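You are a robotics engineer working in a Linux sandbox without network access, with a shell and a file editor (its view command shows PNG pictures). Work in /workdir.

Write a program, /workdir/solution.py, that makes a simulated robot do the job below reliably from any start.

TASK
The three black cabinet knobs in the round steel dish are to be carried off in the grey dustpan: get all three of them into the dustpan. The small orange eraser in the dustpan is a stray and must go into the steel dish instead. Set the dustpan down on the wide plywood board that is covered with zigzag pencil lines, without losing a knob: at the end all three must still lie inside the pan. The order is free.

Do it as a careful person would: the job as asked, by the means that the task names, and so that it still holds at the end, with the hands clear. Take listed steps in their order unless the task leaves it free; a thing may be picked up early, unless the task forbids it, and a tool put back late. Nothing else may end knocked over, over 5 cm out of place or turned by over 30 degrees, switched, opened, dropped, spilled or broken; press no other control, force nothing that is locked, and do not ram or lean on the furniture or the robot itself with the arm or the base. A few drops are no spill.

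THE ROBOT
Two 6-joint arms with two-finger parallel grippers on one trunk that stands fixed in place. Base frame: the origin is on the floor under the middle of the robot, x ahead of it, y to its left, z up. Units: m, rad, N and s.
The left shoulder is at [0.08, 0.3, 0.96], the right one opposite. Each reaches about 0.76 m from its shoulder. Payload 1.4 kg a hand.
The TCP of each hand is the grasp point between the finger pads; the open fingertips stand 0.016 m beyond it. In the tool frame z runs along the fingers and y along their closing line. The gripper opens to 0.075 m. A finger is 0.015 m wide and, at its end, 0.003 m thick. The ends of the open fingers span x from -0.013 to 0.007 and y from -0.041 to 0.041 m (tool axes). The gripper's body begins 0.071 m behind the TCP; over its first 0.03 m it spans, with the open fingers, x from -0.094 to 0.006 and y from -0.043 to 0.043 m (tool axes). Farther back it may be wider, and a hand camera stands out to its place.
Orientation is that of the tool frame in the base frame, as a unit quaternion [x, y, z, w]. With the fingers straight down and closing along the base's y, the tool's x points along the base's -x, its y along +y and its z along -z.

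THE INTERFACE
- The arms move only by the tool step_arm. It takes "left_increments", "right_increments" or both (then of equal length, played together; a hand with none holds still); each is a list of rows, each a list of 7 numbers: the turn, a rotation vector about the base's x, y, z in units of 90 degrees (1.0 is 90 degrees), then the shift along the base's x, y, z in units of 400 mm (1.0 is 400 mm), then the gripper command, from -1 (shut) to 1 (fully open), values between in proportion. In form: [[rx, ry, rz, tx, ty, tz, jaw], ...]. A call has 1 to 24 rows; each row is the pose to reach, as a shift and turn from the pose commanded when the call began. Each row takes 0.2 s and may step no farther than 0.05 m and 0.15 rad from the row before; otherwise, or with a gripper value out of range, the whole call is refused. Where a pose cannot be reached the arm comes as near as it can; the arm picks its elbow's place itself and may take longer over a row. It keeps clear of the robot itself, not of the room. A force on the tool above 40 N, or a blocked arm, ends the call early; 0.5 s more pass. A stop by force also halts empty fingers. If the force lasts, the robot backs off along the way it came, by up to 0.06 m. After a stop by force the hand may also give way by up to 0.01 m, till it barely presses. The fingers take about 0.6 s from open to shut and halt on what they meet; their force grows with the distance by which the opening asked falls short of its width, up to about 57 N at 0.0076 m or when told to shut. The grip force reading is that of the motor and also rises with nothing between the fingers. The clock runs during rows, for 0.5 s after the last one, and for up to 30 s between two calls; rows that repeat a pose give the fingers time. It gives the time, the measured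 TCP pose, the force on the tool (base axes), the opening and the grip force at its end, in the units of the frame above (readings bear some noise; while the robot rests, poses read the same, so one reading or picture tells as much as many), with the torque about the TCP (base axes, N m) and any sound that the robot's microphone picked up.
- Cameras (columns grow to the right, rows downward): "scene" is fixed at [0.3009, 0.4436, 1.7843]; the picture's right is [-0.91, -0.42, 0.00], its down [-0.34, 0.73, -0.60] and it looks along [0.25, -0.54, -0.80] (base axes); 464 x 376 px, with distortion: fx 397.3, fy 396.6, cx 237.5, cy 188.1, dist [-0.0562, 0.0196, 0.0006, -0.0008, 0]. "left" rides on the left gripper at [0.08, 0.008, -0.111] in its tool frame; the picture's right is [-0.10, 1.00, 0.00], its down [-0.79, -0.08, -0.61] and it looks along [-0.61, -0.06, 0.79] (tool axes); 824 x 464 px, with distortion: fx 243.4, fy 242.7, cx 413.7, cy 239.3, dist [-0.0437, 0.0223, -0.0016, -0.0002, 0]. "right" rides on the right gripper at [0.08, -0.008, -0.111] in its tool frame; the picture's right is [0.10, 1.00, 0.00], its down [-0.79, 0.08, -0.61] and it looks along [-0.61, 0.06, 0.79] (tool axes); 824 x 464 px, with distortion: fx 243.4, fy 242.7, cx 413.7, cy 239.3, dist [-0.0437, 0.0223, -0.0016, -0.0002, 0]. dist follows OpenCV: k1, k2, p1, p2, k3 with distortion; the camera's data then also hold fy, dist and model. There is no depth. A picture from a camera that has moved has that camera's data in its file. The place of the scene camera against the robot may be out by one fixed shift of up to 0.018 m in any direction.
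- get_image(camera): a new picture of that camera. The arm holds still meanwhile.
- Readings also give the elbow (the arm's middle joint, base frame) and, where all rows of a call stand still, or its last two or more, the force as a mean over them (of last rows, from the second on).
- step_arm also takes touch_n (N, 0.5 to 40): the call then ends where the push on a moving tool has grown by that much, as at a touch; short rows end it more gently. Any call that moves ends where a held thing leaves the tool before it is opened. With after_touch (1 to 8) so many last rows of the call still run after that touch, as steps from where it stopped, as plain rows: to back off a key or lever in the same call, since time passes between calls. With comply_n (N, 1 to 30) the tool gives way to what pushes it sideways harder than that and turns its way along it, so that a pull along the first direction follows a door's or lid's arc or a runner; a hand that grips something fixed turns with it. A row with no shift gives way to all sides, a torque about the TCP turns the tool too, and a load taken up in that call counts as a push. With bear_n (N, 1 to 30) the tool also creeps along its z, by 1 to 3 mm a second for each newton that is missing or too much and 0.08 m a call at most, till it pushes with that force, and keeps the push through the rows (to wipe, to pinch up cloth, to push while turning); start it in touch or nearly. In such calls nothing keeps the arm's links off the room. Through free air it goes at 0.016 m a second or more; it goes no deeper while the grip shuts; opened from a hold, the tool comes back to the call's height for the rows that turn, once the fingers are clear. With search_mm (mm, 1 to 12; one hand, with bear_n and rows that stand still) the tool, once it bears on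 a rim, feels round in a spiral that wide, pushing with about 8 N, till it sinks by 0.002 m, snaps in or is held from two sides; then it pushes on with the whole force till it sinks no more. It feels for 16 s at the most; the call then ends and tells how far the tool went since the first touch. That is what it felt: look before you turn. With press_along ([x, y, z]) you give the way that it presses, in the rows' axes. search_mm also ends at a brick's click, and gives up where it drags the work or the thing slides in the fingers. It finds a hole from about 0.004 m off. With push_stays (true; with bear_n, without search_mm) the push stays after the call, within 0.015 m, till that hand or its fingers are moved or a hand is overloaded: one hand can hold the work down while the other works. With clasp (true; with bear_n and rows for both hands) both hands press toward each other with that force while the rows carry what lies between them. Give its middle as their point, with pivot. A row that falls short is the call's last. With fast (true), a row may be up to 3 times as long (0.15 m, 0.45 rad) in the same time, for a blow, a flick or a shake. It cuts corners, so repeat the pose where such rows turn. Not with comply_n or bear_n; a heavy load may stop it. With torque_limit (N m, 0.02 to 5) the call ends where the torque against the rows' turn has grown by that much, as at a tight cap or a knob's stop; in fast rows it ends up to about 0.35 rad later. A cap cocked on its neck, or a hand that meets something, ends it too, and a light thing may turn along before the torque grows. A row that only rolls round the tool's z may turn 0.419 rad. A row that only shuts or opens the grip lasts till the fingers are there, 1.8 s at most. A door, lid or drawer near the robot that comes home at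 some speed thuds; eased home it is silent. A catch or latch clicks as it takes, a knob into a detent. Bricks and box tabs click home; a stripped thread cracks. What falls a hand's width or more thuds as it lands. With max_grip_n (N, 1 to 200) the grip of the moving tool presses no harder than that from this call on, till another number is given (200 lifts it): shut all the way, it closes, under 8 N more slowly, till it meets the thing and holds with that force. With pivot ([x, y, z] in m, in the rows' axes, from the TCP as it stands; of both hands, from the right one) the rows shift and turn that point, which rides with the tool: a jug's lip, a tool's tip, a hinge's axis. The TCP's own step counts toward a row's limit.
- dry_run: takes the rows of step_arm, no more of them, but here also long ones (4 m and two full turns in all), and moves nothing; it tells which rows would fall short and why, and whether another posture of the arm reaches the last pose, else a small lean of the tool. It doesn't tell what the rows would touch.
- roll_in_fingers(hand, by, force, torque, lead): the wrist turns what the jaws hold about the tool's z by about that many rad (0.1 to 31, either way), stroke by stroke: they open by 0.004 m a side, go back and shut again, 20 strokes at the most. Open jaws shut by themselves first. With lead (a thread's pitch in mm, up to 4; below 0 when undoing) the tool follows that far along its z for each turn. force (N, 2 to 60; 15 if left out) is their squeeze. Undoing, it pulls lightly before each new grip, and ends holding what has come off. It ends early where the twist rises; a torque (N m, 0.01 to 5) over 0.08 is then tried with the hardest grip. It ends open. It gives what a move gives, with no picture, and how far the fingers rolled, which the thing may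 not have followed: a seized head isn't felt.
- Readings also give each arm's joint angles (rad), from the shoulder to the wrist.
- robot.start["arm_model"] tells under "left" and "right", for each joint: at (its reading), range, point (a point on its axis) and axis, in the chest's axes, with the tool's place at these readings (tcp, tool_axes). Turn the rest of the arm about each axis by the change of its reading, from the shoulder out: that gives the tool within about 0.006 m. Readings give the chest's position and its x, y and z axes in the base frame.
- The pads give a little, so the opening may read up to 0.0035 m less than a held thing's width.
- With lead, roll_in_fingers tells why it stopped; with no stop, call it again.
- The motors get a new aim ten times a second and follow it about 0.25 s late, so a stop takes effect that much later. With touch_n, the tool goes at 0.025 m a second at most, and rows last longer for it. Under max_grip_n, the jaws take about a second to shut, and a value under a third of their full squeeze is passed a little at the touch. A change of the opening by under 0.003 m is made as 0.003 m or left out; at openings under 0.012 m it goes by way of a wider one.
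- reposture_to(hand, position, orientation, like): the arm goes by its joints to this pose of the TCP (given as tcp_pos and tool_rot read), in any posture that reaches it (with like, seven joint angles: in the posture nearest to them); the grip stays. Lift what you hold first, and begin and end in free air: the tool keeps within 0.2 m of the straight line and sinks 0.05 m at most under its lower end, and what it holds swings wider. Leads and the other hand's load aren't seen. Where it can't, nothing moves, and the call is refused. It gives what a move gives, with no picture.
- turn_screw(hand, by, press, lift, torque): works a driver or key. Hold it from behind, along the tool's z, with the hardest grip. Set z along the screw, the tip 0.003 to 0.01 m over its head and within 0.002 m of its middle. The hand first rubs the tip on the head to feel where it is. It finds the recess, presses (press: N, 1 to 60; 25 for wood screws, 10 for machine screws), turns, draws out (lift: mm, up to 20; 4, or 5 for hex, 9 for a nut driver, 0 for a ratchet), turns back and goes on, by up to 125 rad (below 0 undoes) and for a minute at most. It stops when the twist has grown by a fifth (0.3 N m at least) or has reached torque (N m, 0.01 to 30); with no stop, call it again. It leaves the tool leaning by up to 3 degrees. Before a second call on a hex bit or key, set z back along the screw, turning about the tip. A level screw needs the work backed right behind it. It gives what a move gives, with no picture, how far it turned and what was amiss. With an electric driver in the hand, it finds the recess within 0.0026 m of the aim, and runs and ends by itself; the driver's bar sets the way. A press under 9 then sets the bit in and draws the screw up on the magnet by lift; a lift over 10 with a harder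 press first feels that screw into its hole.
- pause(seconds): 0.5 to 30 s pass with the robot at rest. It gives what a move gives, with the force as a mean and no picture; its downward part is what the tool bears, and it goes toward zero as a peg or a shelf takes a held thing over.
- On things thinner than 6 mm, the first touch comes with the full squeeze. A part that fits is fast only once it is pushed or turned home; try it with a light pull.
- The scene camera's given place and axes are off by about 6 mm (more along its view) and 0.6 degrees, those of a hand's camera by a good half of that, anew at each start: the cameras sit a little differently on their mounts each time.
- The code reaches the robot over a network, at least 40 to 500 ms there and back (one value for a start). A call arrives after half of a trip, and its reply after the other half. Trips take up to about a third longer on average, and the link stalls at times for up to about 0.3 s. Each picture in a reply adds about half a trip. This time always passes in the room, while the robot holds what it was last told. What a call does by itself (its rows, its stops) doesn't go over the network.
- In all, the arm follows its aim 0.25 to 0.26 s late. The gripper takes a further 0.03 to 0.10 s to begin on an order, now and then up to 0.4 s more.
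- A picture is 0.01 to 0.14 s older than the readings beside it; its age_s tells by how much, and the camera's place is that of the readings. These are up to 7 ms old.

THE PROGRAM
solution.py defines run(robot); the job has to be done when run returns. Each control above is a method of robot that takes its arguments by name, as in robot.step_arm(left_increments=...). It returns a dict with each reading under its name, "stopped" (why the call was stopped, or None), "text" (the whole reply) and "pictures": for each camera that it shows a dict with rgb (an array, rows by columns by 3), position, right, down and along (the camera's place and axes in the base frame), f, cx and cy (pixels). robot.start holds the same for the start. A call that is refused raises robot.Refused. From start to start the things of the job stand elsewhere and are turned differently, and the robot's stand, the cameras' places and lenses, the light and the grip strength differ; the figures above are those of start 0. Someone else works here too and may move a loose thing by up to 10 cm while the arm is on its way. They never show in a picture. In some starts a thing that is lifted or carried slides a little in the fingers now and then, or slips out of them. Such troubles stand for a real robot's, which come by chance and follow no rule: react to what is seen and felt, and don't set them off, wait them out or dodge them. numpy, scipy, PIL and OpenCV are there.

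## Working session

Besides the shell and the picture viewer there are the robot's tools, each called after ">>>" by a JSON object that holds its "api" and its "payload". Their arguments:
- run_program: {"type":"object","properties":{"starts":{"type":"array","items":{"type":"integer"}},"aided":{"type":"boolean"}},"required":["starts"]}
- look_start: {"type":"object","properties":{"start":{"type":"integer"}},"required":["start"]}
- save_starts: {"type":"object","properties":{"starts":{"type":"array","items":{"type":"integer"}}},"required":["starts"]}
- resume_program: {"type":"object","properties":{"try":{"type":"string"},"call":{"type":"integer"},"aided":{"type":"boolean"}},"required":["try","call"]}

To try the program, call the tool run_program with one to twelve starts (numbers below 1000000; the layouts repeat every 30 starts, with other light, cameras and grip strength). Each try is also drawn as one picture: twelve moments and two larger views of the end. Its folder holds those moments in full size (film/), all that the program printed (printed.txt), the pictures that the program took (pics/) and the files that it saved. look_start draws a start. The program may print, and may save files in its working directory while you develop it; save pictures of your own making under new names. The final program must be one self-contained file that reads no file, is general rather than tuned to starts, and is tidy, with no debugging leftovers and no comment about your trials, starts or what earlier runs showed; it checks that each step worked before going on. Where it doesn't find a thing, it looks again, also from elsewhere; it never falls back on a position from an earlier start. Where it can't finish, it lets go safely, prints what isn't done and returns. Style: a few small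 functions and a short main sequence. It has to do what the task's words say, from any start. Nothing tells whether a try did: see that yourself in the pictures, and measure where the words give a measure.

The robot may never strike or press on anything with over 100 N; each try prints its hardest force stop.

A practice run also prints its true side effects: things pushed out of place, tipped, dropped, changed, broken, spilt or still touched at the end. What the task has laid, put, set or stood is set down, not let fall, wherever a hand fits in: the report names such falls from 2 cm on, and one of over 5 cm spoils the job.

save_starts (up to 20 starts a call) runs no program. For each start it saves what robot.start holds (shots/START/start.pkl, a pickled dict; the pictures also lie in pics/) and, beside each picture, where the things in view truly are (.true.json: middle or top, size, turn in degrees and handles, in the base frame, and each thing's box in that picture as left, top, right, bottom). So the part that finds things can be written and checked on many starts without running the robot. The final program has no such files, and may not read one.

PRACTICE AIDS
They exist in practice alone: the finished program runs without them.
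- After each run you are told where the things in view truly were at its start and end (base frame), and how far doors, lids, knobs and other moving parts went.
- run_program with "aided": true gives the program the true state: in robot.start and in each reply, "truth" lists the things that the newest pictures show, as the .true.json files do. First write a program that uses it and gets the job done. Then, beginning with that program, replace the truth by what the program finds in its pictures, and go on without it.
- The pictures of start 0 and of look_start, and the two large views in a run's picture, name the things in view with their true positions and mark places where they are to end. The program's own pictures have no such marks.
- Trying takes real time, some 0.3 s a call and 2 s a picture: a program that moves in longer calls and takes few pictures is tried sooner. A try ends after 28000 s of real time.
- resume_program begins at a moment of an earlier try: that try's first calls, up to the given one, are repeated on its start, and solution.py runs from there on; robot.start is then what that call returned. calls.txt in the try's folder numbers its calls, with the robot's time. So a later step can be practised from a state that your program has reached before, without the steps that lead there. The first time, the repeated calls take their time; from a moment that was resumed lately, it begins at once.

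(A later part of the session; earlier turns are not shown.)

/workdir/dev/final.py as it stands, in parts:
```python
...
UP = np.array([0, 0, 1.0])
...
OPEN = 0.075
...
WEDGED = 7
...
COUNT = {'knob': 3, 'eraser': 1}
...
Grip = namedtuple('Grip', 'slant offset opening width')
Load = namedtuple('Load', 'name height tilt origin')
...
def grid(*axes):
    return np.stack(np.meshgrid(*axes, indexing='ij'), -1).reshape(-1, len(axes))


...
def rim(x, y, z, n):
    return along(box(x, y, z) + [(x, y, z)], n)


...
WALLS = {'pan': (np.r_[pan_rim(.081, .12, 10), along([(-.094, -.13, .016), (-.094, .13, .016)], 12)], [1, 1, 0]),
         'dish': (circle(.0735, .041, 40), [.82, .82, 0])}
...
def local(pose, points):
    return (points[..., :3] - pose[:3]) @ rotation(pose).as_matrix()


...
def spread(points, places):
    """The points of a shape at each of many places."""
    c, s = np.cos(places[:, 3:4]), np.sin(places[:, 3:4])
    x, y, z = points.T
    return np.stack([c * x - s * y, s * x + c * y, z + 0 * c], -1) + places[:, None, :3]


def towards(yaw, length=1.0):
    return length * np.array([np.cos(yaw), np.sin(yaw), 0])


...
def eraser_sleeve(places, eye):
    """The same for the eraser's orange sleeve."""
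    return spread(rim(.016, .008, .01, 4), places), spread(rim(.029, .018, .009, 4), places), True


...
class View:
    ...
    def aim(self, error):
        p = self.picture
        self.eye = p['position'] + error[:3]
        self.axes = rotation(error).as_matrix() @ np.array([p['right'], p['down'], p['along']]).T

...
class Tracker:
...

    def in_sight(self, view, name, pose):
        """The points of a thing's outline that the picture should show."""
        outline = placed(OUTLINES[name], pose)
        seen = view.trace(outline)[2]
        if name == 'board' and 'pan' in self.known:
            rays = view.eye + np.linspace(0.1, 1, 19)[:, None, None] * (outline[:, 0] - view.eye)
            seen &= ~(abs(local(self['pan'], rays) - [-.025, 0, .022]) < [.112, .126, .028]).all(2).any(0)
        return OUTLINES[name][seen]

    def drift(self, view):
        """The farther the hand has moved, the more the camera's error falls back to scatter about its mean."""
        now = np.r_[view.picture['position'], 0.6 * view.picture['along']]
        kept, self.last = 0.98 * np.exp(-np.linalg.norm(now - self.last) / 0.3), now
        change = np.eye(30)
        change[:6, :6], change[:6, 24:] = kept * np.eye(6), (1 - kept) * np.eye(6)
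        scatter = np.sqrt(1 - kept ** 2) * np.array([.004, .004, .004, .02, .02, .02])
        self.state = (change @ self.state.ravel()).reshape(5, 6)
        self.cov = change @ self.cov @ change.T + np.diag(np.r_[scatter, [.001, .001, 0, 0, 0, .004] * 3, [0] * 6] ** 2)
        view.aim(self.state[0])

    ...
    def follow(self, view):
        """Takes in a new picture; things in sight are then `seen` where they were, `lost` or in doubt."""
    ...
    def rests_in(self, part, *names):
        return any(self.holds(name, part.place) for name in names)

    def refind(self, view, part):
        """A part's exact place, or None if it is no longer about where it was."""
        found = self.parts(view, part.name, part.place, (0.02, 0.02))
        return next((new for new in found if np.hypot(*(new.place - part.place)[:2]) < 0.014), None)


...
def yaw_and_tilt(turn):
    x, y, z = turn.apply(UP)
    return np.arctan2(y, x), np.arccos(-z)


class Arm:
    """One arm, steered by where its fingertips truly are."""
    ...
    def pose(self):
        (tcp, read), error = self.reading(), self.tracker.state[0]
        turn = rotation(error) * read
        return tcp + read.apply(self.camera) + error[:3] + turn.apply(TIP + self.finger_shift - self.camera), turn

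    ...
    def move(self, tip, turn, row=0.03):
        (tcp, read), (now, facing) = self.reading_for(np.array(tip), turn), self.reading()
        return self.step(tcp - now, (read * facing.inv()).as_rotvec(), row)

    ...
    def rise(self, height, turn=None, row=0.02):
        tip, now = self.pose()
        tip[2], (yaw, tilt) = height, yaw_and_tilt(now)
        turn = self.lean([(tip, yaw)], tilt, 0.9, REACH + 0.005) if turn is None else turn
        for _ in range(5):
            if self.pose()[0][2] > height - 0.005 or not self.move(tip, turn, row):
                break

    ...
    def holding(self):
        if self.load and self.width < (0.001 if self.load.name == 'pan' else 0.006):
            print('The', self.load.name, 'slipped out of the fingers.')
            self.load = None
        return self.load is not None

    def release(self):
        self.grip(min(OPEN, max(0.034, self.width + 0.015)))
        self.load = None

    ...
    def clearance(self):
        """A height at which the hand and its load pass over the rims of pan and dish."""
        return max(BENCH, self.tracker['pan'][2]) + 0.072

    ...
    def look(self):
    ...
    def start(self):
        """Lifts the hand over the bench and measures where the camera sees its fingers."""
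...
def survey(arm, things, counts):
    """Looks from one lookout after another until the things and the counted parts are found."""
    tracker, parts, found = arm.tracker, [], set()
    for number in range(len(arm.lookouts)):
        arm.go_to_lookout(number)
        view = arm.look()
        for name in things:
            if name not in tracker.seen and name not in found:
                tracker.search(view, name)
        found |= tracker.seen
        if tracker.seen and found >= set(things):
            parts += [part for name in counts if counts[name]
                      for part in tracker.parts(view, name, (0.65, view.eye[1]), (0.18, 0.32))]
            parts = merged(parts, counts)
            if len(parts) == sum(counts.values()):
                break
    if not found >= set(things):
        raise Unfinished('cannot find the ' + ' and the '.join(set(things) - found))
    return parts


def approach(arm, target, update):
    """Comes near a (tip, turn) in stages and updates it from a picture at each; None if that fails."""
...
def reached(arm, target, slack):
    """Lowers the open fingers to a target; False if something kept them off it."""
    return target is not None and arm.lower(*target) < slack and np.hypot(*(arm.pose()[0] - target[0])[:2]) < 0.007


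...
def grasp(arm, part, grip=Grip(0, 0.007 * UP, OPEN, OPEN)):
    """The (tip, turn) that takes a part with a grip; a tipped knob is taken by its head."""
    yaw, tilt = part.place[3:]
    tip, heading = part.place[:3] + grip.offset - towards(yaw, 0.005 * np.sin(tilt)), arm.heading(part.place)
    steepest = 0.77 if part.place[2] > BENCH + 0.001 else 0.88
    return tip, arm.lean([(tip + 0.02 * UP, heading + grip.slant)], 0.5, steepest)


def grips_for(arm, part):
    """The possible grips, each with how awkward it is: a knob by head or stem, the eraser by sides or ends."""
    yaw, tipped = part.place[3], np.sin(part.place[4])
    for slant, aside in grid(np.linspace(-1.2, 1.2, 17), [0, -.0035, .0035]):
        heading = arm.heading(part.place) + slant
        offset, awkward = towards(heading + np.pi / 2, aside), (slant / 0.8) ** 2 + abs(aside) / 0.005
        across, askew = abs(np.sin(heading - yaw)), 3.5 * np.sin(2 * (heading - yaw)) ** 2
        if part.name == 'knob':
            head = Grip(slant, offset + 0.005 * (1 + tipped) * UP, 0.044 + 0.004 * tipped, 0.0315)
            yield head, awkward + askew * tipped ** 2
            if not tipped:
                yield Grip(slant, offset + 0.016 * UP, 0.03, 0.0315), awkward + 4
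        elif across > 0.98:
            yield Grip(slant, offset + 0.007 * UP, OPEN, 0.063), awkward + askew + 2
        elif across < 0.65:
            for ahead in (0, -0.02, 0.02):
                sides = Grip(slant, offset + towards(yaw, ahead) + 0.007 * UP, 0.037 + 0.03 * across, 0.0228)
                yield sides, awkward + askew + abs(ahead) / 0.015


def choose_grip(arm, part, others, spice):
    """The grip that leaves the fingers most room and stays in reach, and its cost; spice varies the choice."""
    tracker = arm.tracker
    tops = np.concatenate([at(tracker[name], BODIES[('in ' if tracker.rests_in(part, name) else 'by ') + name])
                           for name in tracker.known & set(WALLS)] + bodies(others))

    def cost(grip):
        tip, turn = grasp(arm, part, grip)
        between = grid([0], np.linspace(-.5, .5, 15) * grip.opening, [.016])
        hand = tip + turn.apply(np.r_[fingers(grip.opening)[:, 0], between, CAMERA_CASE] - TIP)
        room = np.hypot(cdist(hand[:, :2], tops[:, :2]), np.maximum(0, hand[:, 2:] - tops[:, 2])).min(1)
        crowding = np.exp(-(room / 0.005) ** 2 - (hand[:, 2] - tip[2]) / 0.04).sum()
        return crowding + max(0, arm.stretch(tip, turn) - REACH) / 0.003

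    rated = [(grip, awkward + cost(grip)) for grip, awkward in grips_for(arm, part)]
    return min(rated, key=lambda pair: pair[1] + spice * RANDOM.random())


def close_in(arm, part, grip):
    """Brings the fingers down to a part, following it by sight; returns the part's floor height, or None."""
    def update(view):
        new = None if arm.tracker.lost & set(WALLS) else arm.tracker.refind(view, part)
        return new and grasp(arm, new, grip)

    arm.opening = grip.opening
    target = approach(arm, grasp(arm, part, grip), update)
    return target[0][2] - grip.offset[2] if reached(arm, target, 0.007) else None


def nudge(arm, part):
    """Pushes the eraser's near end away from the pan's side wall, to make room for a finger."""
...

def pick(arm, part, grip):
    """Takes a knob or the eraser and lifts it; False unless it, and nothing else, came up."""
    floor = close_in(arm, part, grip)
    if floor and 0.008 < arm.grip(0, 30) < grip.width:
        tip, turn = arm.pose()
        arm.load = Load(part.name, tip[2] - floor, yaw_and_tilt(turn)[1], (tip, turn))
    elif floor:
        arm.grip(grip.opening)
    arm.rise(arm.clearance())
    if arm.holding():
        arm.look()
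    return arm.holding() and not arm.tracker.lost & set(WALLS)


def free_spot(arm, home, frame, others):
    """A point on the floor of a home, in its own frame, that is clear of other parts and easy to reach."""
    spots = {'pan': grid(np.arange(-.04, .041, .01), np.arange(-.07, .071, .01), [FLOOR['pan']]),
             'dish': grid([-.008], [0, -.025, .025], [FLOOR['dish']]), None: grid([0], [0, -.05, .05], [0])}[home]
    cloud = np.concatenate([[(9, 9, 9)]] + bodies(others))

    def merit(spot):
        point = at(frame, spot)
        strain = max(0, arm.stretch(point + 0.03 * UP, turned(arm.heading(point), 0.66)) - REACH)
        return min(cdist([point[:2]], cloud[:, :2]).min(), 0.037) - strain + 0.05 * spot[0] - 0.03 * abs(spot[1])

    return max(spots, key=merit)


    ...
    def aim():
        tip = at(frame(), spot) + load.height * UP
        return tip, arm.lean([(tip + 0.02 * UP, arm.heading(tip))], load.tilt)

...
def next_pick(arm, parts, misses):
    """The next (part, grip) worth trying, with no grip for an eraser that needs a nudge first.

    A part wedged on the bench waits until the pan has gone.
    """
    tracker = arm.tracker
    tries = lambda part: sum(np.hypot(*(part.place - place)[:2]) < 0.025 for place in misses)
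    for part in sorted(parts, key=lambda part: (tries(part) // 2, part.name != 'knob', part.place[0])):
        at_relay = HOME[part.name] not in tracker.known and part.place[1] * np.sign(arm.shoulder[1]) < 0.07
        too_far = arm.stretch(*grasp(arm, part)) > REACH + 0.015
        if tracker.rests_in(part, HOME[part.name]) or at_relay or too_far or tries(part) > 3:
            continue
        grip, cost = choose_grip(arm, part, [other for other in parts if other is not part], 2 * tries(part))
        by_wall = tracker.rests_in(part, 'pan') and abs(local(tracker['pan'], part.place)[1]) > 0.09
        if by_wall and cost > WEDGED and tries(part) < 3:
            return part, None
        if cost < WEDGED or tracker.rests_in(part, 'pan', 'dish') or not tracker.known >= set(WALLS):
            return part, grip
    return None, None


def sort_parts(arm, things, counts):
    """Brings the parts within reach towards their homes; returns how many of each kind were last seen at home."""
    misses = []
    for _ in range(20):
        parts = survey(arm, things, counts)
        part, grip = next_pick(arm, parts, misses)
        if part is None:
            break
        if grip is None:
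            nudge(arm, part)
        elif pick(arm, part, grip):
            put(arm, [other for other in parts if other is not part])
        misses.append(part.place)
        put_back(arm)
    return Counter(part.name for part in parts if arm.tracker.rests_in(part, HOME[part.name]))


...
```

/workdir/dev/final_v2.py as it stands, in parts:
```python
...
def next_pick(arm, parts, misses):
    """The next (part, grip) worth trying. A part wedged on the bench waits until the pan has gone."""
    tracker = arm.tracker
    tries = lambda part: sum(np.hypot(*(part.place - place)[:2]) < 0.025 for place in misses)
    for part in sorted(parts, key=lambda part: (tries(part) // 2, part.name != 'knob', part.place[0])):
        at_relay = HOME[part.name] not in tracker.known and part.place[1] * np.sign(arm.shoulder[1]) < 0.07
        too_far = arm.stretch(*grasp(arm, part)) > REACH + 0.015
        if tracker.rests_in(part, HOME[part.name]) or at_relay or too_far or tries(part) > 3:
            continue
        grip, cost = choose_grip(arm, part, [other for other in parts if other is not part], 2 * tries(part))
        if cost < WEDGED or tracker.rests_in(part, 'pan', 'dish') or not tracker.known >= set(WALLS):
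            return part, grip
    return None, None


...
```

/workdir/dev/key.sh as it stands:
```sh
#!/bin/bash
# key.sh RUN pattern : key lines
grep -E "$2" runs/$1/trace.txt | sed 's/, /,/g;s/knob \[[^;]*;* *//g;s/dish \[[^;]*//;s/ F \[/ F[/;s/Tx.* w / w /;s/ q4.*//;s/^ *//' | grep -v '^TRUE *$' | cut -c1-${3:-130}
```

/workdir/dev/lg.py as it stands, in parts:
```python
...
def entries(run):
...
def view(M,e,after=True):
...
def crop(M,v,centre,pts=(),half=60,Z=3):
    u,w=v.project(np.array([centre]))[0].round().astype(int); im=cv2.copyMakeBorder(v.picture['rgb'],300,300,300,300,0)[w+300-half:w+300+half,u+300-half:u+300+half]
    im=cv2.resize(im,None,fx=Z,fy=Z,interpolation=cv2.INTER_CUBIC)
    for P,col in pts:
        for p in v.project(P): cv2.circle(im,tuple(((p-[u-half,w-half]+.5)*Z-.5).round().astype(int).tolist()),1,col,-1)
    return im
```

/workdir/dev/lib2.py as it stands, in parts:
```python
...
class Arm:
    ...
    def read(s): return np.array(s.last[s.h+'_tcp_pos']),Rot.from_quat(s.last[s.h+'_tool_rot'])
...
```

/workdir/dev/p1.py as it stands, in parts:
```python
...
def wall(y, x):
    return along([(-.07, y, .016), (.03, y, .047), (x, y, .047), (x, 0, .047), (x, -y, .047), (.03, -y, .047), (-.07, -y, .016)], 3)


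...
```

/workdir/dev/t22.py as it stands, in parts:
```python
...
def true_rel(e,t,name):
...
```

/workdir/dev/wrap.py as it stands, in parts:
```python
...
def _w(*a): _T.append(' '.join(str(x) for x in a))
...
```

```bash
cd /workdir; python - <<'E'
s=open('dev/final.py').read()
def rep(a,b,n=1):
    global s
    assert s.count(a)==n,(a,s.count(a))
    s=s.replace(a,b)
a=s.index("def grips_for(arm, part"); b=s.index("def choose_grip")
s=s[:a]+'''def knob_grips(part, heading):
    """(offset, opening, width, awkwardness) of the grips by the head and, on an upright knob, by the stem."""
    yaw, tipped = part.place[3], np.sin(part.place[4])
    askew = tipped * np.sin(2 * (heading - yaw))
    yield 0.005 * (1 + tipped) * UP, 0.044 + 0.004 * tipped, 0.0315, 3 * askew ** 2
    if not tipped:
        yield 0.016 * UP, 0.03, 0.0315, 4


def eraser_grips(part, heading, wall_side):
    """The same by the eraser's ends or sides; a grip of no width only rakes its near end away from a wall."""
    yaw, height = part.place[3], 0.007 * UP
    across, askew = np.sin(heading - yaw), np.sin(2 * (heading - yaw))
    if abs(across) > 0.98:
        yield height, OPEN, 0.063, 2 + 3 * askew ** 2
    if abs(across) < 0.65:
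        for ahead in (0, -0.02, 0.02):
            yield towards(yaw, ahead) + height, 0.037 + 0.03 * abs(across), 0.0228, 3 * askew ** 2 + abs(ahead) / 0.015
    if 0.45 < wall_side * across < 0.75:
        rake = towards(yaw, -0.036) + towards(yaw + np.pi / 2, 0.003 * wall_side) - towards(heading, 0.008)
        yield rake - towards(heading + np.pi / 2, wall_side * OPEN / 2) + height, OPEN, 0, 4


def grips_for(arm, part):
    """All grips on a part, slanted and set aside from the plain ones, each with how awkward it is."""
    wall_side = np.sign(local(arm.tracker['pan'], part.place)[1])
    for slant, aside in grid(np.linspace(-1.2, 1.2, 17), [0, -.0035, .0035]):
        heading = arm.heading(part.place) + slant
        plain = knob_grips(part, heading) if part.name == 'knob' else eraser_grips(part, heading, wall_side)
        for offset, opening, width, awkward in plain:
            grip = Grip(slant, offset + towards(heading + np.pi / 2, aside), opening, width)
            yield grip, awkward + (slant / 0.8) ** 2 + abs(aside) / 0.005


'''+s[b:]
a=s.index("def close_in(arm, part"); b=s.index("def free_spot")
s=s[:a]+'''def pick(arm, part, grip):
    """Takes a knob or the eraser and lifts it; False unless it, and nothing else, came up."""
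    def update(view):
        new = None if arm.tracker.lost & set(WALLS) else arm.tracker.refind(view, part)
        return new and grasp(arm, new, grip)

    arm.opening = grip.opening
    target = approach(arm, grasp(arm, part, grip), update)
    if reached(arm, target, 0.007):
        if 0.008 < arm.grip(0, 30) < grip.width:
            tip, turn = arm.pose()
            arm.load = Load(part.name, (tip - target[0] + grip.offset)[2], yaw_and_tilt(turn)[1], (tip, turn))
        else:
            arm.release()
    arm.rise(arm.clearance())
    if arm.holding():
        arm.look()
    return arm.holding() and not arm.tracker.lost & set(WALLS)


'''+s[b:]
rep('''    """The next (part, grip) worth trying, with no grip for an eraser that needs a nudge first.

    A part wedged on the bench waits until the pan has gone.
    """''','''    """The next (part, grip) worth trying. A part wedged on the bench waits until the pan has gone."""''')
rep('''        by_wall = tracker.rests_in(part, 'pan') and abs(local(tracker['pan'], part.place)[1]) > 0.09
        if by_wall and cost > WEDGED and tries(part) < 3:
            return part, None
''','')
rep('''        if grip is None:
            nudge(arm, part)
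        elif pick(arm, part, grip):
''','''        if pick(arm, part, grip):
''')
rep('''    def in_sight(self, view, name, pose):''','''    def unsettle(self, shift):
        """Allows for pan, dish and board having been pushed by about this much."""
        self.cov = self.cov + np.diag(np.r_[[0] * 6, [shift, shift, 0, 0, 0, 5 * shift] * 3, [0] * 6] ** 2)

    def in_sight(self, view, name, pose):''')
rep('''        self.cov = change @ self.cov @ change.T + np.diag(np.r_[scatter, [.001, .001, 0, 0, 0, .004] * 3, [0] * 6] ** 2)
''','''        self.cov = change @ self.cov @ change.T + np.diag(np.r_[scatter, [0] * 24] ** 2)
        self.unsettle(0.001)
''')
rep('''    tracker, parts, found = arm.tracker, [], set()
''','''    tracker, parts, found = arm.tracker, [], set()
    tracker.unsettle(0.01)
''')
open('dev/final.py','w').write(s)
E
awk 'length>120' dev/final.py
cat > dev/t30.py <<'E'
# replay survey looks with/without unsettle; error of dish position in the pan's frame and of pan yaw
from t22 import *
for run in sys.argv[1:]:
    out=[]
    for e in entries(run):
        if not e['tag'].startswith('survey') or e['hand']!='left' or 'pan' not in e['cur'] or 'dish' not in e['T']: continue
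        r=[]
        for sh in (0,.01):
            v,t=view(M,e,after=False)
            if t.known!={'pan','dish'}: break
            t.unsettle(sh); t.follow(v)
            q=e['T']['pan'][0]; a=np.radians(q['yaw']-180); p=np.r_[np.array(q['centre'][:2])-.038*np.array([np.cos(a),np.sin(a)]),.9,0,0,a]
            d=M.local(p,np.array(e['T']['dish'][0]['centre']))-M.local(t['pan'],t['dish'])
            r.append('%d%s'%(round(np.hypot(*d[:2])*1000),'' if len(t.seen)==2 else '!'))
        if r: out.append('>'.join(r))
    print(run,' '.join(out),flush=True)
E
export OMP_NUM_THREADS=1 OPENBLAS_NUM_THREADS=1; cd dev; python t30.py 012_start21 012_start23 012_start19 012_start15 011_start100 011_start101 & python t30.py 011_start102 011_start103 011_start104 011_start105 011_start106 011_start107 011_start108 011_start109 011_start111; wait
```

```text
011_start102 1>2 1>4 4>4 3>4
011_start103 3>2 4>4 4>1 3>4 4>4 4>4
011_start104 1>4 2>4 3>4 2>2
012_start21 2>4 17>3 36!>5 20>8 39!>7
011_start105 3>5 3>5 4>5 4>4
011_start106 3>5 2>4 4>5 5>5
011_start107 1>1 3>4 4>4 4>4
012_start23 6>3 35!>4 21>5 19!>5 44!>5
011_start108 4>5 4>4 3>4 3>1
011_start109 3>4 4>5 5>5 4>5 3>4
011_start111 3>4 5>5 5>3 5>6
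012_start19 5>4 29!>5 21!>6 32!>4 4>2 11>4 8>4 9>4
012_start15 10!>4 4>4 4>4 4>4 4>4 4>4 3>2 3>4 2>5
011_start100 2>4 5>4 4>5 3>5
011_start101 4>5 3>4 4>5 3>4
```

```bash
cd /workdir; cat > dev/shove.py <<'E'


# ======================= dev experiment: shove the eraser against the pan's wall =======================
_pick = pick; _SH = []
def pick(arm, part, grip):
    if part.name != 'eraser' or _SH: return _pick(arm, part, grip)
    _SH.append(1); rng = np.random.default_rng(int(arm.robot.start['pictures']['left']['rgb'].sum()))
    g = Grip(-arm.heading(part.place), np.array([rng.uniform(-.008, .012), -.02, .008]), 0, 0); arm.opening = 0
    def update(view):
        new = arm.tracker.refind(view, part); return new and grasp(arm, new, g)
    if reached(arm, approach(arm, grasp(arm, part, g), update), .007):
        tip, turn = arm.pose(); arm.move(tip + [rng.uniform(-.02, .0), rng.uniform(.042, .05), .006], turn, .008)
    _w('SHOVED'); return False
def _run(robot):
    left = Arm(robot, 'left'); left.start(); print(sort_parts(left, ['pan', 'dish'], COUNT))
E
cat dev/final.py dev/wrap.py dev/shove.py > solution.py; python -c "import ast;ast.parse(open('solution.py').read())"
```

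```text
(no output)
```

>>> {"api": "run_program", "payload": {"starts": [21,15,19,23,12], "aided": true}}

```text
start 21: the program ran to its end; ended at 187 s after 175 calls; force stops 0; side effects: none; picture: runs/013_start21/film.png
truly, at the start (base frame, m): cabinet knob middle [0.59, 0.315, 0.926], turned 0.0 degrees; dustpan middle [0.648, 0.08, 0.932], turned -180.0 degrees; cabinet knob middle [0.59, 0.265, 0.926], turned 0.0 degrees; eraser middle [0.65, 0.15, 0.909], turned 0.0 degrees; steel parts dish middle [0.615, 0.29, 0.921], turned 0.0 degrees; cabinet knob middle [0.64, 0.29, 0.926], turned 0.0 degrees; dustpan top [0.61, 0.08, 0.905], turned -180.0 degrees; penciled shelf panel middle [0.669, -0.257, 0.909], turned -94.0 degrees
truly, at the end (base frame, m): cabinet knob middle [0.601, 0.087, 0.916], turned 10.0 degrees; dustpan middle [0.652, 0.079, 0.932], turned 180.0 degrees; cabinet knob middle [0.59, 0.034, 0.916], turned -49.0 degrees; eraser middle [0.662, 0.177, 0.909], turned -17.0 degrees; steel parts dish middle [0.615, 0.29, 0.921], turned 0.0 degrees; cabinet knob middle [0.579, 0.126, 0.917], turned -18.0 degrees; dustpan top [0.614, 0.079, 0.905], turned 180.0 degrees; penciled shelf panel middle [0.669, -0.257, 0.909], turned -94.0 degrees
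truly, parts that move: first cleat screw slides from 0 (shut) to 24 (open) mm: 0 at the start, 0 to 0 on the way, 0 at the end; first nail slides from 0 (shut) to 26 (open) mm: 0 at the start, 0 to 0 on the way, 0 at the end; cordless drill chuck turns from 0 (shut) to 360 (open) degrees: 0 at the start, 0 to 0 on the way, 0 at the end; second nail slides from 0 (shut) to 26 (open) mm: 0 at the start, 0 to 0 on the way, 0 at the end; second cleat screw slides from 0 (shut) to 24 (open) mm: 0 at the start, 0 to 0 on the way, 0 at the end; cordless drill trigger slides from 0 (shut) to 8 (open) mm: -0 at the start, -0 to -0 on the way, -0 at the end
Counter({'knob': 3})
calls 175 real 328s lost 0 picks 7 backs 0 searches 2 far 0

start 15: the program ran to its end; ended at 244 s after 189 calls; force stops 0; side effects: none; picture: runs/013_start15/film.png
truly, at the start (base frame, m): cabinet knob middle [0.54, 0.215, 0.926], turned 0.0 degrees; dustpan middle [0.598, -0.02, 0.932], turned -180.0 degrees; cabinet knob middle [0.54, 0.165, 0.926], turned 0.0 degrees; eraser middle [0.6, 0.05, 0.909], turned 0.0 degrees; steel parts dish middle [0.565, 0.19, 0.921], turned 0.0 degrees; cabinet knob middle [0.59, 0.19, 0.926], turned 0.0 degrees; dustpan top [0.56, -0.02, 0.905], turned -180.0 degrees; penciled shelf panel middle [0.684, -0.413, 0.909], turned 2.0 degrees; vise handle middle [0.417, 0.7, 0.946], turned to -0.0 degrees (shut 0.0, open 360.0); second nail middle [0.798, -0.184, 0.958], slid to 0.0 (shut 0.0, open 0.026); vise jaw middle [0.526, 0.7, 0.961], slid to 0.05 (shut 0.0, open 0.08); first cleat screw middle [0.825, 0.223, 0.945], slid to 0.0 (shut 0.0, open 0.024); trim strip middle [0.795, -0.124, 0.941], turned -87.0 degrees; cleat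 middle [0.819, 0.153, 0.927], turned -95.0 degrees; pine batten middle [0.807, -0.12, 0.919], turned -94.0 degrees
truly, at the end (base frame, m): cabinet knob middle [0.554, -0.047, 0.916], turned 9.0 degrees; dustpan middle [0.598, -0.014, 0.932], turned -179.0 degrees; cabinet knob middle [0.584, -0.003, 0.916], turned -56.0 degrees; eraser middle [0.6, 0.088, 0.909], turned -7.0 degrees; steel parts dish middle [0.565, 0.19, 0.921], turned 0.0 degrees; cabinet knob middle [0.528, 0.007, 0.916], turned -22.0 degrees; dustpan top [0.56, -0.014, 0.905], turned -179.0 degrees; penciled shelf panel middle [0.684, -0.413, 0.909], turned 2.0 degrees; first cleat screw middle [0.825, 0.223, 0.945], slid to 0.0 (shut 0.0, open 0.024); cleat middle [0.819, 0.153, 0.927], turned -95.0 degrees; second cleat screw middle [0.812, 0.084, 0.945], slid to 0.0 (shut 0.0, open 0.024); trim strip middle [0.795, -0.124, 0.941], turned -87.0 degrees; pine batten middle [0.807, -0.12, 0.919], turned -94.0 degrees
truly, parts that move: vise handle turns from 0 (shut) to 360 (open) degrees: -0 at the start, -0 to -0 on the way, -0 at the end; second nail slides from 0 (shut) to 26 (open) mm: 0 at the start, 0 to 0 on the way, 0 at the end; vise jaw slides from 0 (shut) to 80 (open) mm: 50 at the start, 50 to 50 on the way, 50 at the end; first cleat screw slides from 0 (shut) to 24 (open) mm: 0 at the start, 0 to 0 on the way, 0 at the end; second cleat screw slides from 0 (shut) to 24 (open) mm: 0 at the start, 0 to 0 on the way, 0 at the end; first nail slides from 0 (shut) to 26 (open) mm: 0 at the start, 0 to 0 on the way, 0 at the end; cordless drill chuck turns from 0 (shut) to 360 (open) degrees: 0 at the start, 0 to 0 on the way, 0 at the end
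The knob slipped out of the fingers.
Counter({'knob': 3})
calls 189 real 374s lost 0 picks 8 backs 0 searches 2 far 2

start 19: the program ran to its end; ended at 172 s after 172 calls; force stops 0; side effects: none; picture: runs/013_start19/film.png
truly, at the start (base frame, m): cabinet knob middle [0.54, 0.315, 0.926], turned 0.0 degrees; dustpan middle [0.598, 0.08, 0.932], turned -180.0 degrees; cabinet knob middle [0.54, 0.265, 0.926], turned 0.0 degrees; eraser middle [0.6, 0.15, 0.909], turned 0.0 degrees; steel parts dish middle [0.565, 0.29, 0.921], turned 0.0 degrees; cabinet knob middle [0.59, 0.29, 0.926], turned 0.0 degrees; dustpan top [0.56, 0.08, 0.905], turned -180.0 degrees; penciled shelf panel middle [0.575, -0.259, 0.909], turned -82.0 degrees; cleat middle [0.819, 0.253, 0.927], turned -95.0 degrees; first cleat screw middle [0.825, 0.323, 0.945], slid to 0.0 (shut 0.0, open 0.024); second cleat screw middle [0.812, 0.184, 0.945], slid to 0.0 (shut 0.0, open 0.024); shelf end middle [0.844, 0.26, 0.909], turned -84.0 degrees
truly, at the end (base frame, m): cabinet knob middle [0.596, 0.089, 0.916], turned 21.0 degrees; dustpan middle [0.599, 0.09, 0.932], turned -179.0 degrees; cabinet knob middle [0.548, 0.087, 0.916], turned -53.0 degrees; eraser middle [0.601, 0.189, 0.909], turned -8.0 degrees; steel parts dish middle [0.565, 0.29, 0.921], turned 0.0 degrees; cabinet knob middle [0.587, 0.039, 0.916], turned -26.0 degrees; dustpan top [0.561, 0.09, 0.905], turned -179.0 degrees; penciled shelf panel middle [0.575, -0.259, 0.909], turned -82.0 degrees; second cleat screw middle [0.812, 0.184, 0.945], slid to 0.0 (shut 0.0, open 0.024); cleat middle [0.819, 0.253, 0.927], turned -95.0 degrees; first nail middle [0.792, 0.036, 0.958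], slid to 0.0 (shut 0.0, open 0.026); first cleat screw middle [0.825, 0.323, 0.945], slid to 0.0 (shut 0.0, open 0.024)
truly, parts that move: first cleat screw slides from 0 (shut) to 24 (open) mm: 0 at the start, 0 to 0 on the way, 0 at the end; second cleat screw slides from 0 (shut) to 24 (open) mm: 0 at the start, 0 to 0 on the way, 0 at the end; first nail slides from 0 (shut) to 26 (open) mm: 0 at the start, 0 to 0 on the way, 0 at the end; cordless drill chuck turns from 0 (shut) to 360 (open) degrees: 0 at the start, 0 to 0 on the way, 0 at the end; second nail slides from 0 (shut) to 26 (open) mm: 0 at the start, 0 to 0 on the way, 0 at the end
Counter({'knob': 3})
calls 172 real 306s lost 0 picks 7 backs 0 searches 2 far 0

start 23: the program ran to its end; ended at 175 s after 168 calls; force stops 0; side effects: none; picture: runs/013_start23/film.png
truly, at the start (base frame, m): cabinet knob middle [0.54, 0.265, 0.926], turned 0.0 degrees; dustpan middle [0.598, 0.03, 0.932], turned -180.0 degrees; cabinet knob middle [0.54, 0.215, 0.926], turned 0.0 degrees; eraser middle [0.6, 0.1, 0.909], turned 0.0 degrees; steel parts dish middle [0.565, 0.24, 0.921], turned 0.0 degrees; cabinet knob middle [0.59, 0.24, 0.926], turned 0.0 degrees; dustpan top [0.56, 0.03, 0.905], turned -180.0 degrees; penciled shelf panel middle [0.657, -0.358, 0.909], turned -13.0 degrees; second nail middle [0.798, -0.134, 0.958], slid to 0.0 (shut 0.0, open 0.026)
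truly, at the end (base frame, m): cabinet knob middle [0.522, 0.036, 0.917], turned 8.0 degrees; dustpan middle [0.598, 0.036, 0.932], turned -180.0 degrees; cabinet knob middle [0.578, 0.034, 0.916], turned -62.0 degrees; eraser middle [0.603, 0.139, 0.909], turned -8.0 degrees; steel parts dish middle [0.565, 0.24, 0.921], turned 0.0 degrees; cabinet knob middle [0.544, -0.018, 0.916], turned -27.0 degrees; dustpan top [0.56, 0.036, 0.905], turned -180.0 degrees; penciled shelf panel middle [0.657, -0.358, 0.909], turned -13.0 degrees; cleat middle [0.819, 0.203, 0.927], turned -95.0 degrees; first cleat screw middle [0.825, 0.273, 0.945], slid to 0.0 (shut 0.0, open 0.024); first nail middle [0.792, -0.014, 0.958], slid to 0.0 (shut 0.0, open 0.026); second nail middle [0.798, -0.134, 0.958], slid to 0.0 (shut 0.0, open 0.026); shelf end middle [0.844, 0.21, 0.909], turned -84.0 degrees
truly, parts that move: second nail slides from 0 (shut) to 26 (open) mm: 0 at the start, 0 to 0 on the way, 0 at the end; second cleat screw slides from 0 (shut) to 24 (open) mm: 0 at the start, 0 to 0 on the way, 0 at the end; first cleat screw slides from 0 (shut) to 24 (open) mm: 0 at the start, 0 to 0 on the way, 0 at the end; first nail slides from 0 (shut) to 26 (open) mm: 0 at the start, 0 to 0 on the way, 0 at the end; cordless drill chuck turns from 0 (shut) to 360 (open) degrees: 0 at the start, 0 to 0 on the way, 0 at the end
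Counter({'knob': 3})
calls 168 real 310s lost 0 picks 7 backs 0 searches 2 far 4

start 12: the program ran to its end; ended at 176 s after 155 calls; force stops 0; side effects: none; picture: runs/013_start12/film.png
truly, at the start (base frame, m): cabinet knob middle [0.54, 0.265, 0.926], turned 0.0 degrees; dustpan middle [0.598, 0.03, 0.932], turned -180.0 degrees; cabinet knob middle [0.54, 0.215, 0.926], turned 0.0 degrees; eraser middle [0.6, 0.1, 0.909], turned 0.0 degrees; steel parts dish middle [0.565, 0.24, 0.921], turned 0.0 degrees; cabinet knob middle [0.59, 0.24, 0.926], turned 0.0 degrees; dustpan top [0.56, 0.03, 0.905], turned -180.0 degrees; penciled shelf panel middle [0.58, -0.299, 0.909], turned -86.0 degrees; second nail middle [0.798, -0.134, 0.958], slid to 0.0 (shut 0.0, open 0.026)
truly, at the end (base frame, m): cabinet knob middle [0.567, 0.008, 0.916], turned 16.0 degrees; dustpan middle [0.598, 0.043, 0.932], turned -179.0 degrees; cabinet knob middle [0.595, 0.054, 0.916], turned -59.0 degrees; eraser middle [0.55, 0.24, 0.92], turned -6.0 degrees; steel parts dish middle [0.565, 0.24, 0.921], turned 0.0 degrees; cabinet knob middle [0.547, 0.062, 0.916], turned -20.0 degrees; dustpan top [0.56, 0.042, 0.905], turned -179.0 degrees; penciled shelf panel middle [0.58, -0.299, 0.909], turned -86.0 degrees; second cleat screw middle [0.812, 0.134, 0.945], slid to 0.0 (shut 0.0, open 0.024); cleat middle [0.819, 0.203, 0.927], turned -95.0 degrees; first cleat screw middle [0.825, 0.273, 0.945], slid to 0.0 (shut 0.0, open 0.024); second nail middle [0.798, -0.134, 0.958], slid to 0.0 (shut 0.0, open 0.026); first nail middle [0.792, -0.014, 0.958], slid to 0.0 (shut 0.0, open 0.026)
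truly, parts that move: second nail slides from 0 (shut) to 26 (open) mm: 0 at the start, 0 to 0 on the way, 0 at the end; second cleat screw slides from 0 (shut) to 24 (open) mm: 0 at the start, 0 to 0 on the way, 0 at the end; first cleat screw slides from 0 (shut) to 24 (open) mm: 0 at the start, 0 to 0 on the way, 0 at the end; first nail slides from 0 (shut) to 26 (open) mm: 0 at the start, 0 to 0 on the way, 0 at the end; cordless drill chuck turns from 0 (shut) to 360 (open) degrees: 0 at the start, 0 to 0 on the way, 0 at the end
Counter({'knob': 3, 'eraser': 1})
calls 155 real 307s lost 0 picks 4 backs 0 searches 2 far 0
```

```bash
cd /workdir; for s in 21 15 19 23; do echo == $s; dev/key.sh 013_start$s "TRUE.*eraser|GRIP|SHOVED|LOWERED|pick/grip" | sed -n '/SHOVED/,$p' | head -14 | sed 's/pick\/grip d \[0,0,0\]//' | paste -sd'|' | sed 's/|GRIP/\nGRIP/g'; done
```

```text
== 21
SHOVED|TRUE pan [647,82,932] y-179 t0; eraser [654,182,909] y-16 t0
GRIP eraser [650,183,903] slant 0.60 [-25,-28,7] open 75 cost 5.5|LOWERED [3,-1,0]|TRUE pan [648,82,932] y-179 t0; eraser [655,182,909] y-16 t0|128 130s l pick/ at [626,151,911] [22,45] F[-5,1,0]  w 0.0|TRUE pan [647,84,932] y-179 t0; eraser [655,183,909] y-16 t0
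GRIP eraser [650,184,903] slant 0.60 [-26,-25,7] open 75 cost 5.3|LOWERED [0,0,1]|142 146s l pick/ at [622,155,911] [23,44] F[-6,3,-2]  w 0.0
GRIP eraser [650,184,903] slant 0.60 [-26,-23,7] open 75 cost 7.3|LOWERED [3,0,1]|TRUE pan [648,84,932] y-179 t0; eraser [656,183,909] y-16 t0|156 164s l pick/ at [625,158,911] [22,45] F[-5,2,0]  w 0.0
== 15
SHOVED|TRUE pan [597,-14,932] y-179 t0; eraser [599,87,909] y-7 t0
GRIP eraser [586,88,903] slant 0.75 [-29,-29,7] open 75 cost 5.3|LOWERED [2,-1,0]|TRUE pan [598,-14,932] y-179 t0; eraser [600,87,909] y-7 t0|144 177s l pick/ at [559,54,910] [20,41] F[4,-3,3]  w 0.0
GRIP eraser [587,86,903] slant 0.75 [-29,-29,7] open 75 cost 5.2|LOWERED [1,0,0]|159 198s l pick/ at [560,54,910] [20,41] F[1,-2,0]  w 0.0
GRIP eraser [587,86,903] slant 0.75 [-29,-28,7] open 75 cost 5.2|LOWERED [1,-1,0]|172 217s l pick/ at [560,54,910] [21,41] F[-1,1,-1]  w 0.0
GRIP eraser [586,86,903] slant 0.90 [-23,-27,7] open 75 cost 6.6|LOWERED [2,0,0]
== 19
SHOVED|TRUE pan [599,88,932] y-180 t0; eraser [602,187,909] y-8 t0
GRIP eraser [598,190,903] slant 0.60 [-28,-30,7] open 75 cost 4.6|LOWERED [1,0,1]|124 116s l pick/ at [570,160,912] [23,32] F[-3,1,-2]  w 0.0
GRIP eraser [598,189,903] slant 0.60 [-28,-29,7] open 75 cost 4.6|LOWERED [1,1,1]|136 130s l pick/ at [573,161,911] [23,32] F[2,-1,0]  w 0.0
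GRIP eraser [598,189,903] slant 0.75 [-24,-25,7] open 75 cost 5.7|LOWERED [2,0,2]|154 151s l pick/ at [576,164,913] [31,35] F[1,-2,5]  w 0.0|TRUE pan [598,91,932] y-179 t0; eraser [601,189,909] y-8 t0
GRIP eraser [598,191,903] slant 0.75 [-23,-30,7] open 75 cost 4.9|LOWERED [1,1,1]
== 23
SHOVED|TRUE pan [598,36,932] y-180 t0; eraser [602,139,909] y-8 t0
GRIP eraser [591,146,903] slant 0.75 [-26,-31,7] open 75 cost 5.0|LOWERED [1,0,0]|120 118s l pick/ at [567,110,910] [26,44] F[-2,1,0]  w 0.0|TRUE eraser [603,139,909] y-8 t0
GRIP eraser [591,145,903] slant 0.75 [-24,-32,7] open 75 cost 5.6|LOWERED [2,0,0]|134 135s l pick/ at [568,107,910] [26,44] F[-4,2,-1]  w 0.0
GRIP eraser [590,144,903] slant 0.75 [-24,-33,7] open 75 cost 5.6|LOWERED [1,1,-1]|148 152s l pick/ at [568,106,909] [26,45] F[-2,1,0]  w 0.0
GRIP eraser [590,144,903] slant 0.75 [-26,-30,7] open 75 cost 5.1|LOWERED [-1,1,0]
```

```bash
cd /workdir/dev; cat > t31.py <<'E'
from t22 import *
ims=[]
for run,call in (('013_start19',123),('013_start15',143),('013_start23',119)):
    E=entries(run); i=[k for k,e in enumerate(E) if e['call']==call][0]
    for e in (E[i-1],E[i]):
        v,t=view(M,e); v.aim(t.state[0]); tr=true_rel(e,t,'eraser')[0][0]; yaw=np.radians(e['T']['eraser'][0]['yaw'])
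        P=M.spread(M.rim(.031,.011,.006,6),np.array([[*tr,yaw]]))[0]
        ims.append(crop(M,v,tr,[(P,(0,255,0))],70,3)[...,::-1])
cv2.imwrite('/tmp/a.png',np.vstack([np.hstack(ims[0::2]),np.hstack(ims[1::2])]))
E
python t31.py
```

```text
(no output)
```

View /tmp/a.png

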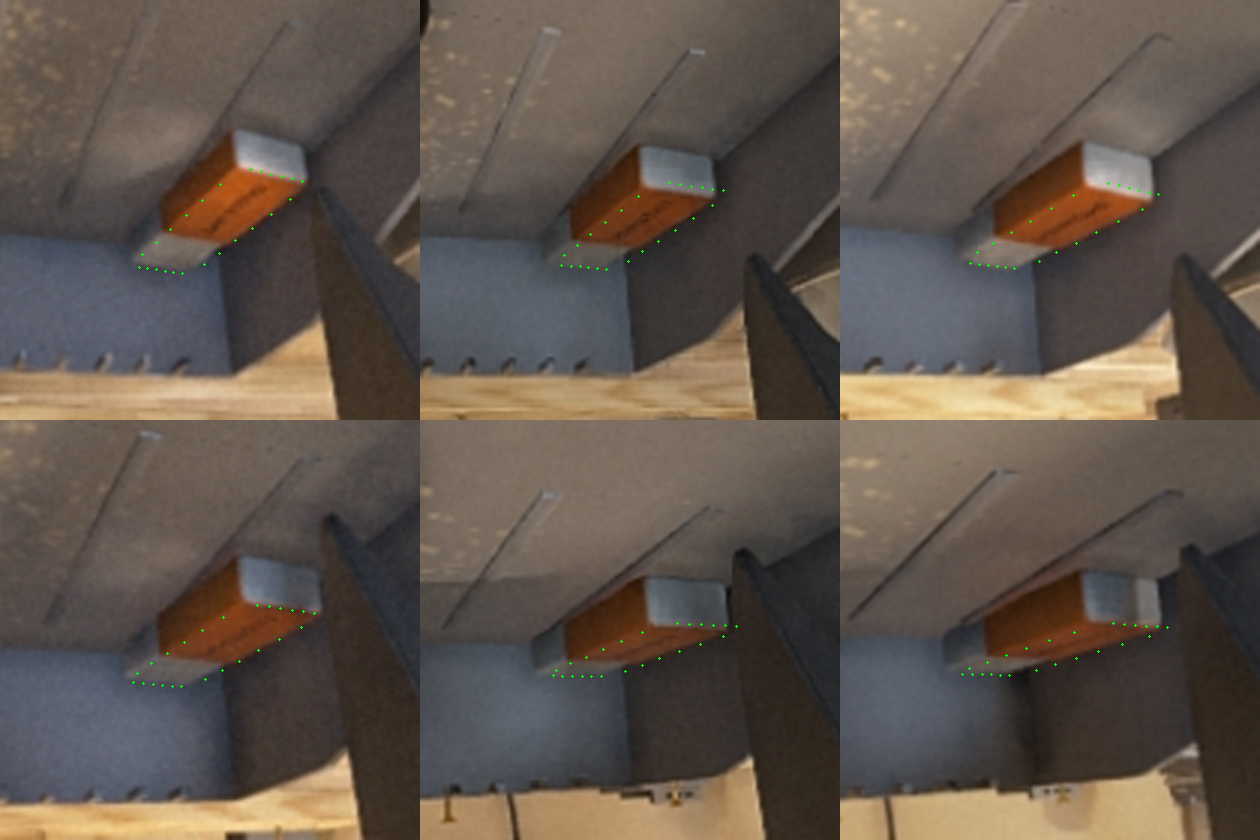

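```bash
cd /workdir; python - <<'E'
s=open('dev/final.py').read()
def rep(a,b,n=1):
    global s
    assert s.count(a)==n,(a,s.count(a))
    s=s.replace(a,b)
rep('''        yield height, OPEN, 0.063, 2 + 3 * askew ** 2
''','''        for ahead in (0.01, -0.01):
            yield towards(yaw, ahead) + height, OPEN, 0.063, 2 + 3 * askew ** 2 + (ahead < 0)
''')
rep("for ahead in (0, -0.02, 0.02):","for ahead in (0, -0.012, 0.012):")
rep("towards(yaw, -0.036) + towards(yaw + np.pi / 2, 0.003 * wall_side) - towards(heading, 0.008)","towards(yaw, -0.025) + towards(yaw + np.pi / 2, 0.005 * wall_side) - towards(heading, 0.008)")
rep('''"""The same for the eraser's orange sleeve."""''','''"""The same for the eraser's orange sleeve, which sits 1 cm off its middle and gives its place."""''')
open('dev/final.py','w').write(s)
E
cat dev/final.py dev/wrap.py dev/shove.py > solution.py; python -c "import ast;ast.parse(open('solution.py').read())"
```

```text
(no output)
```

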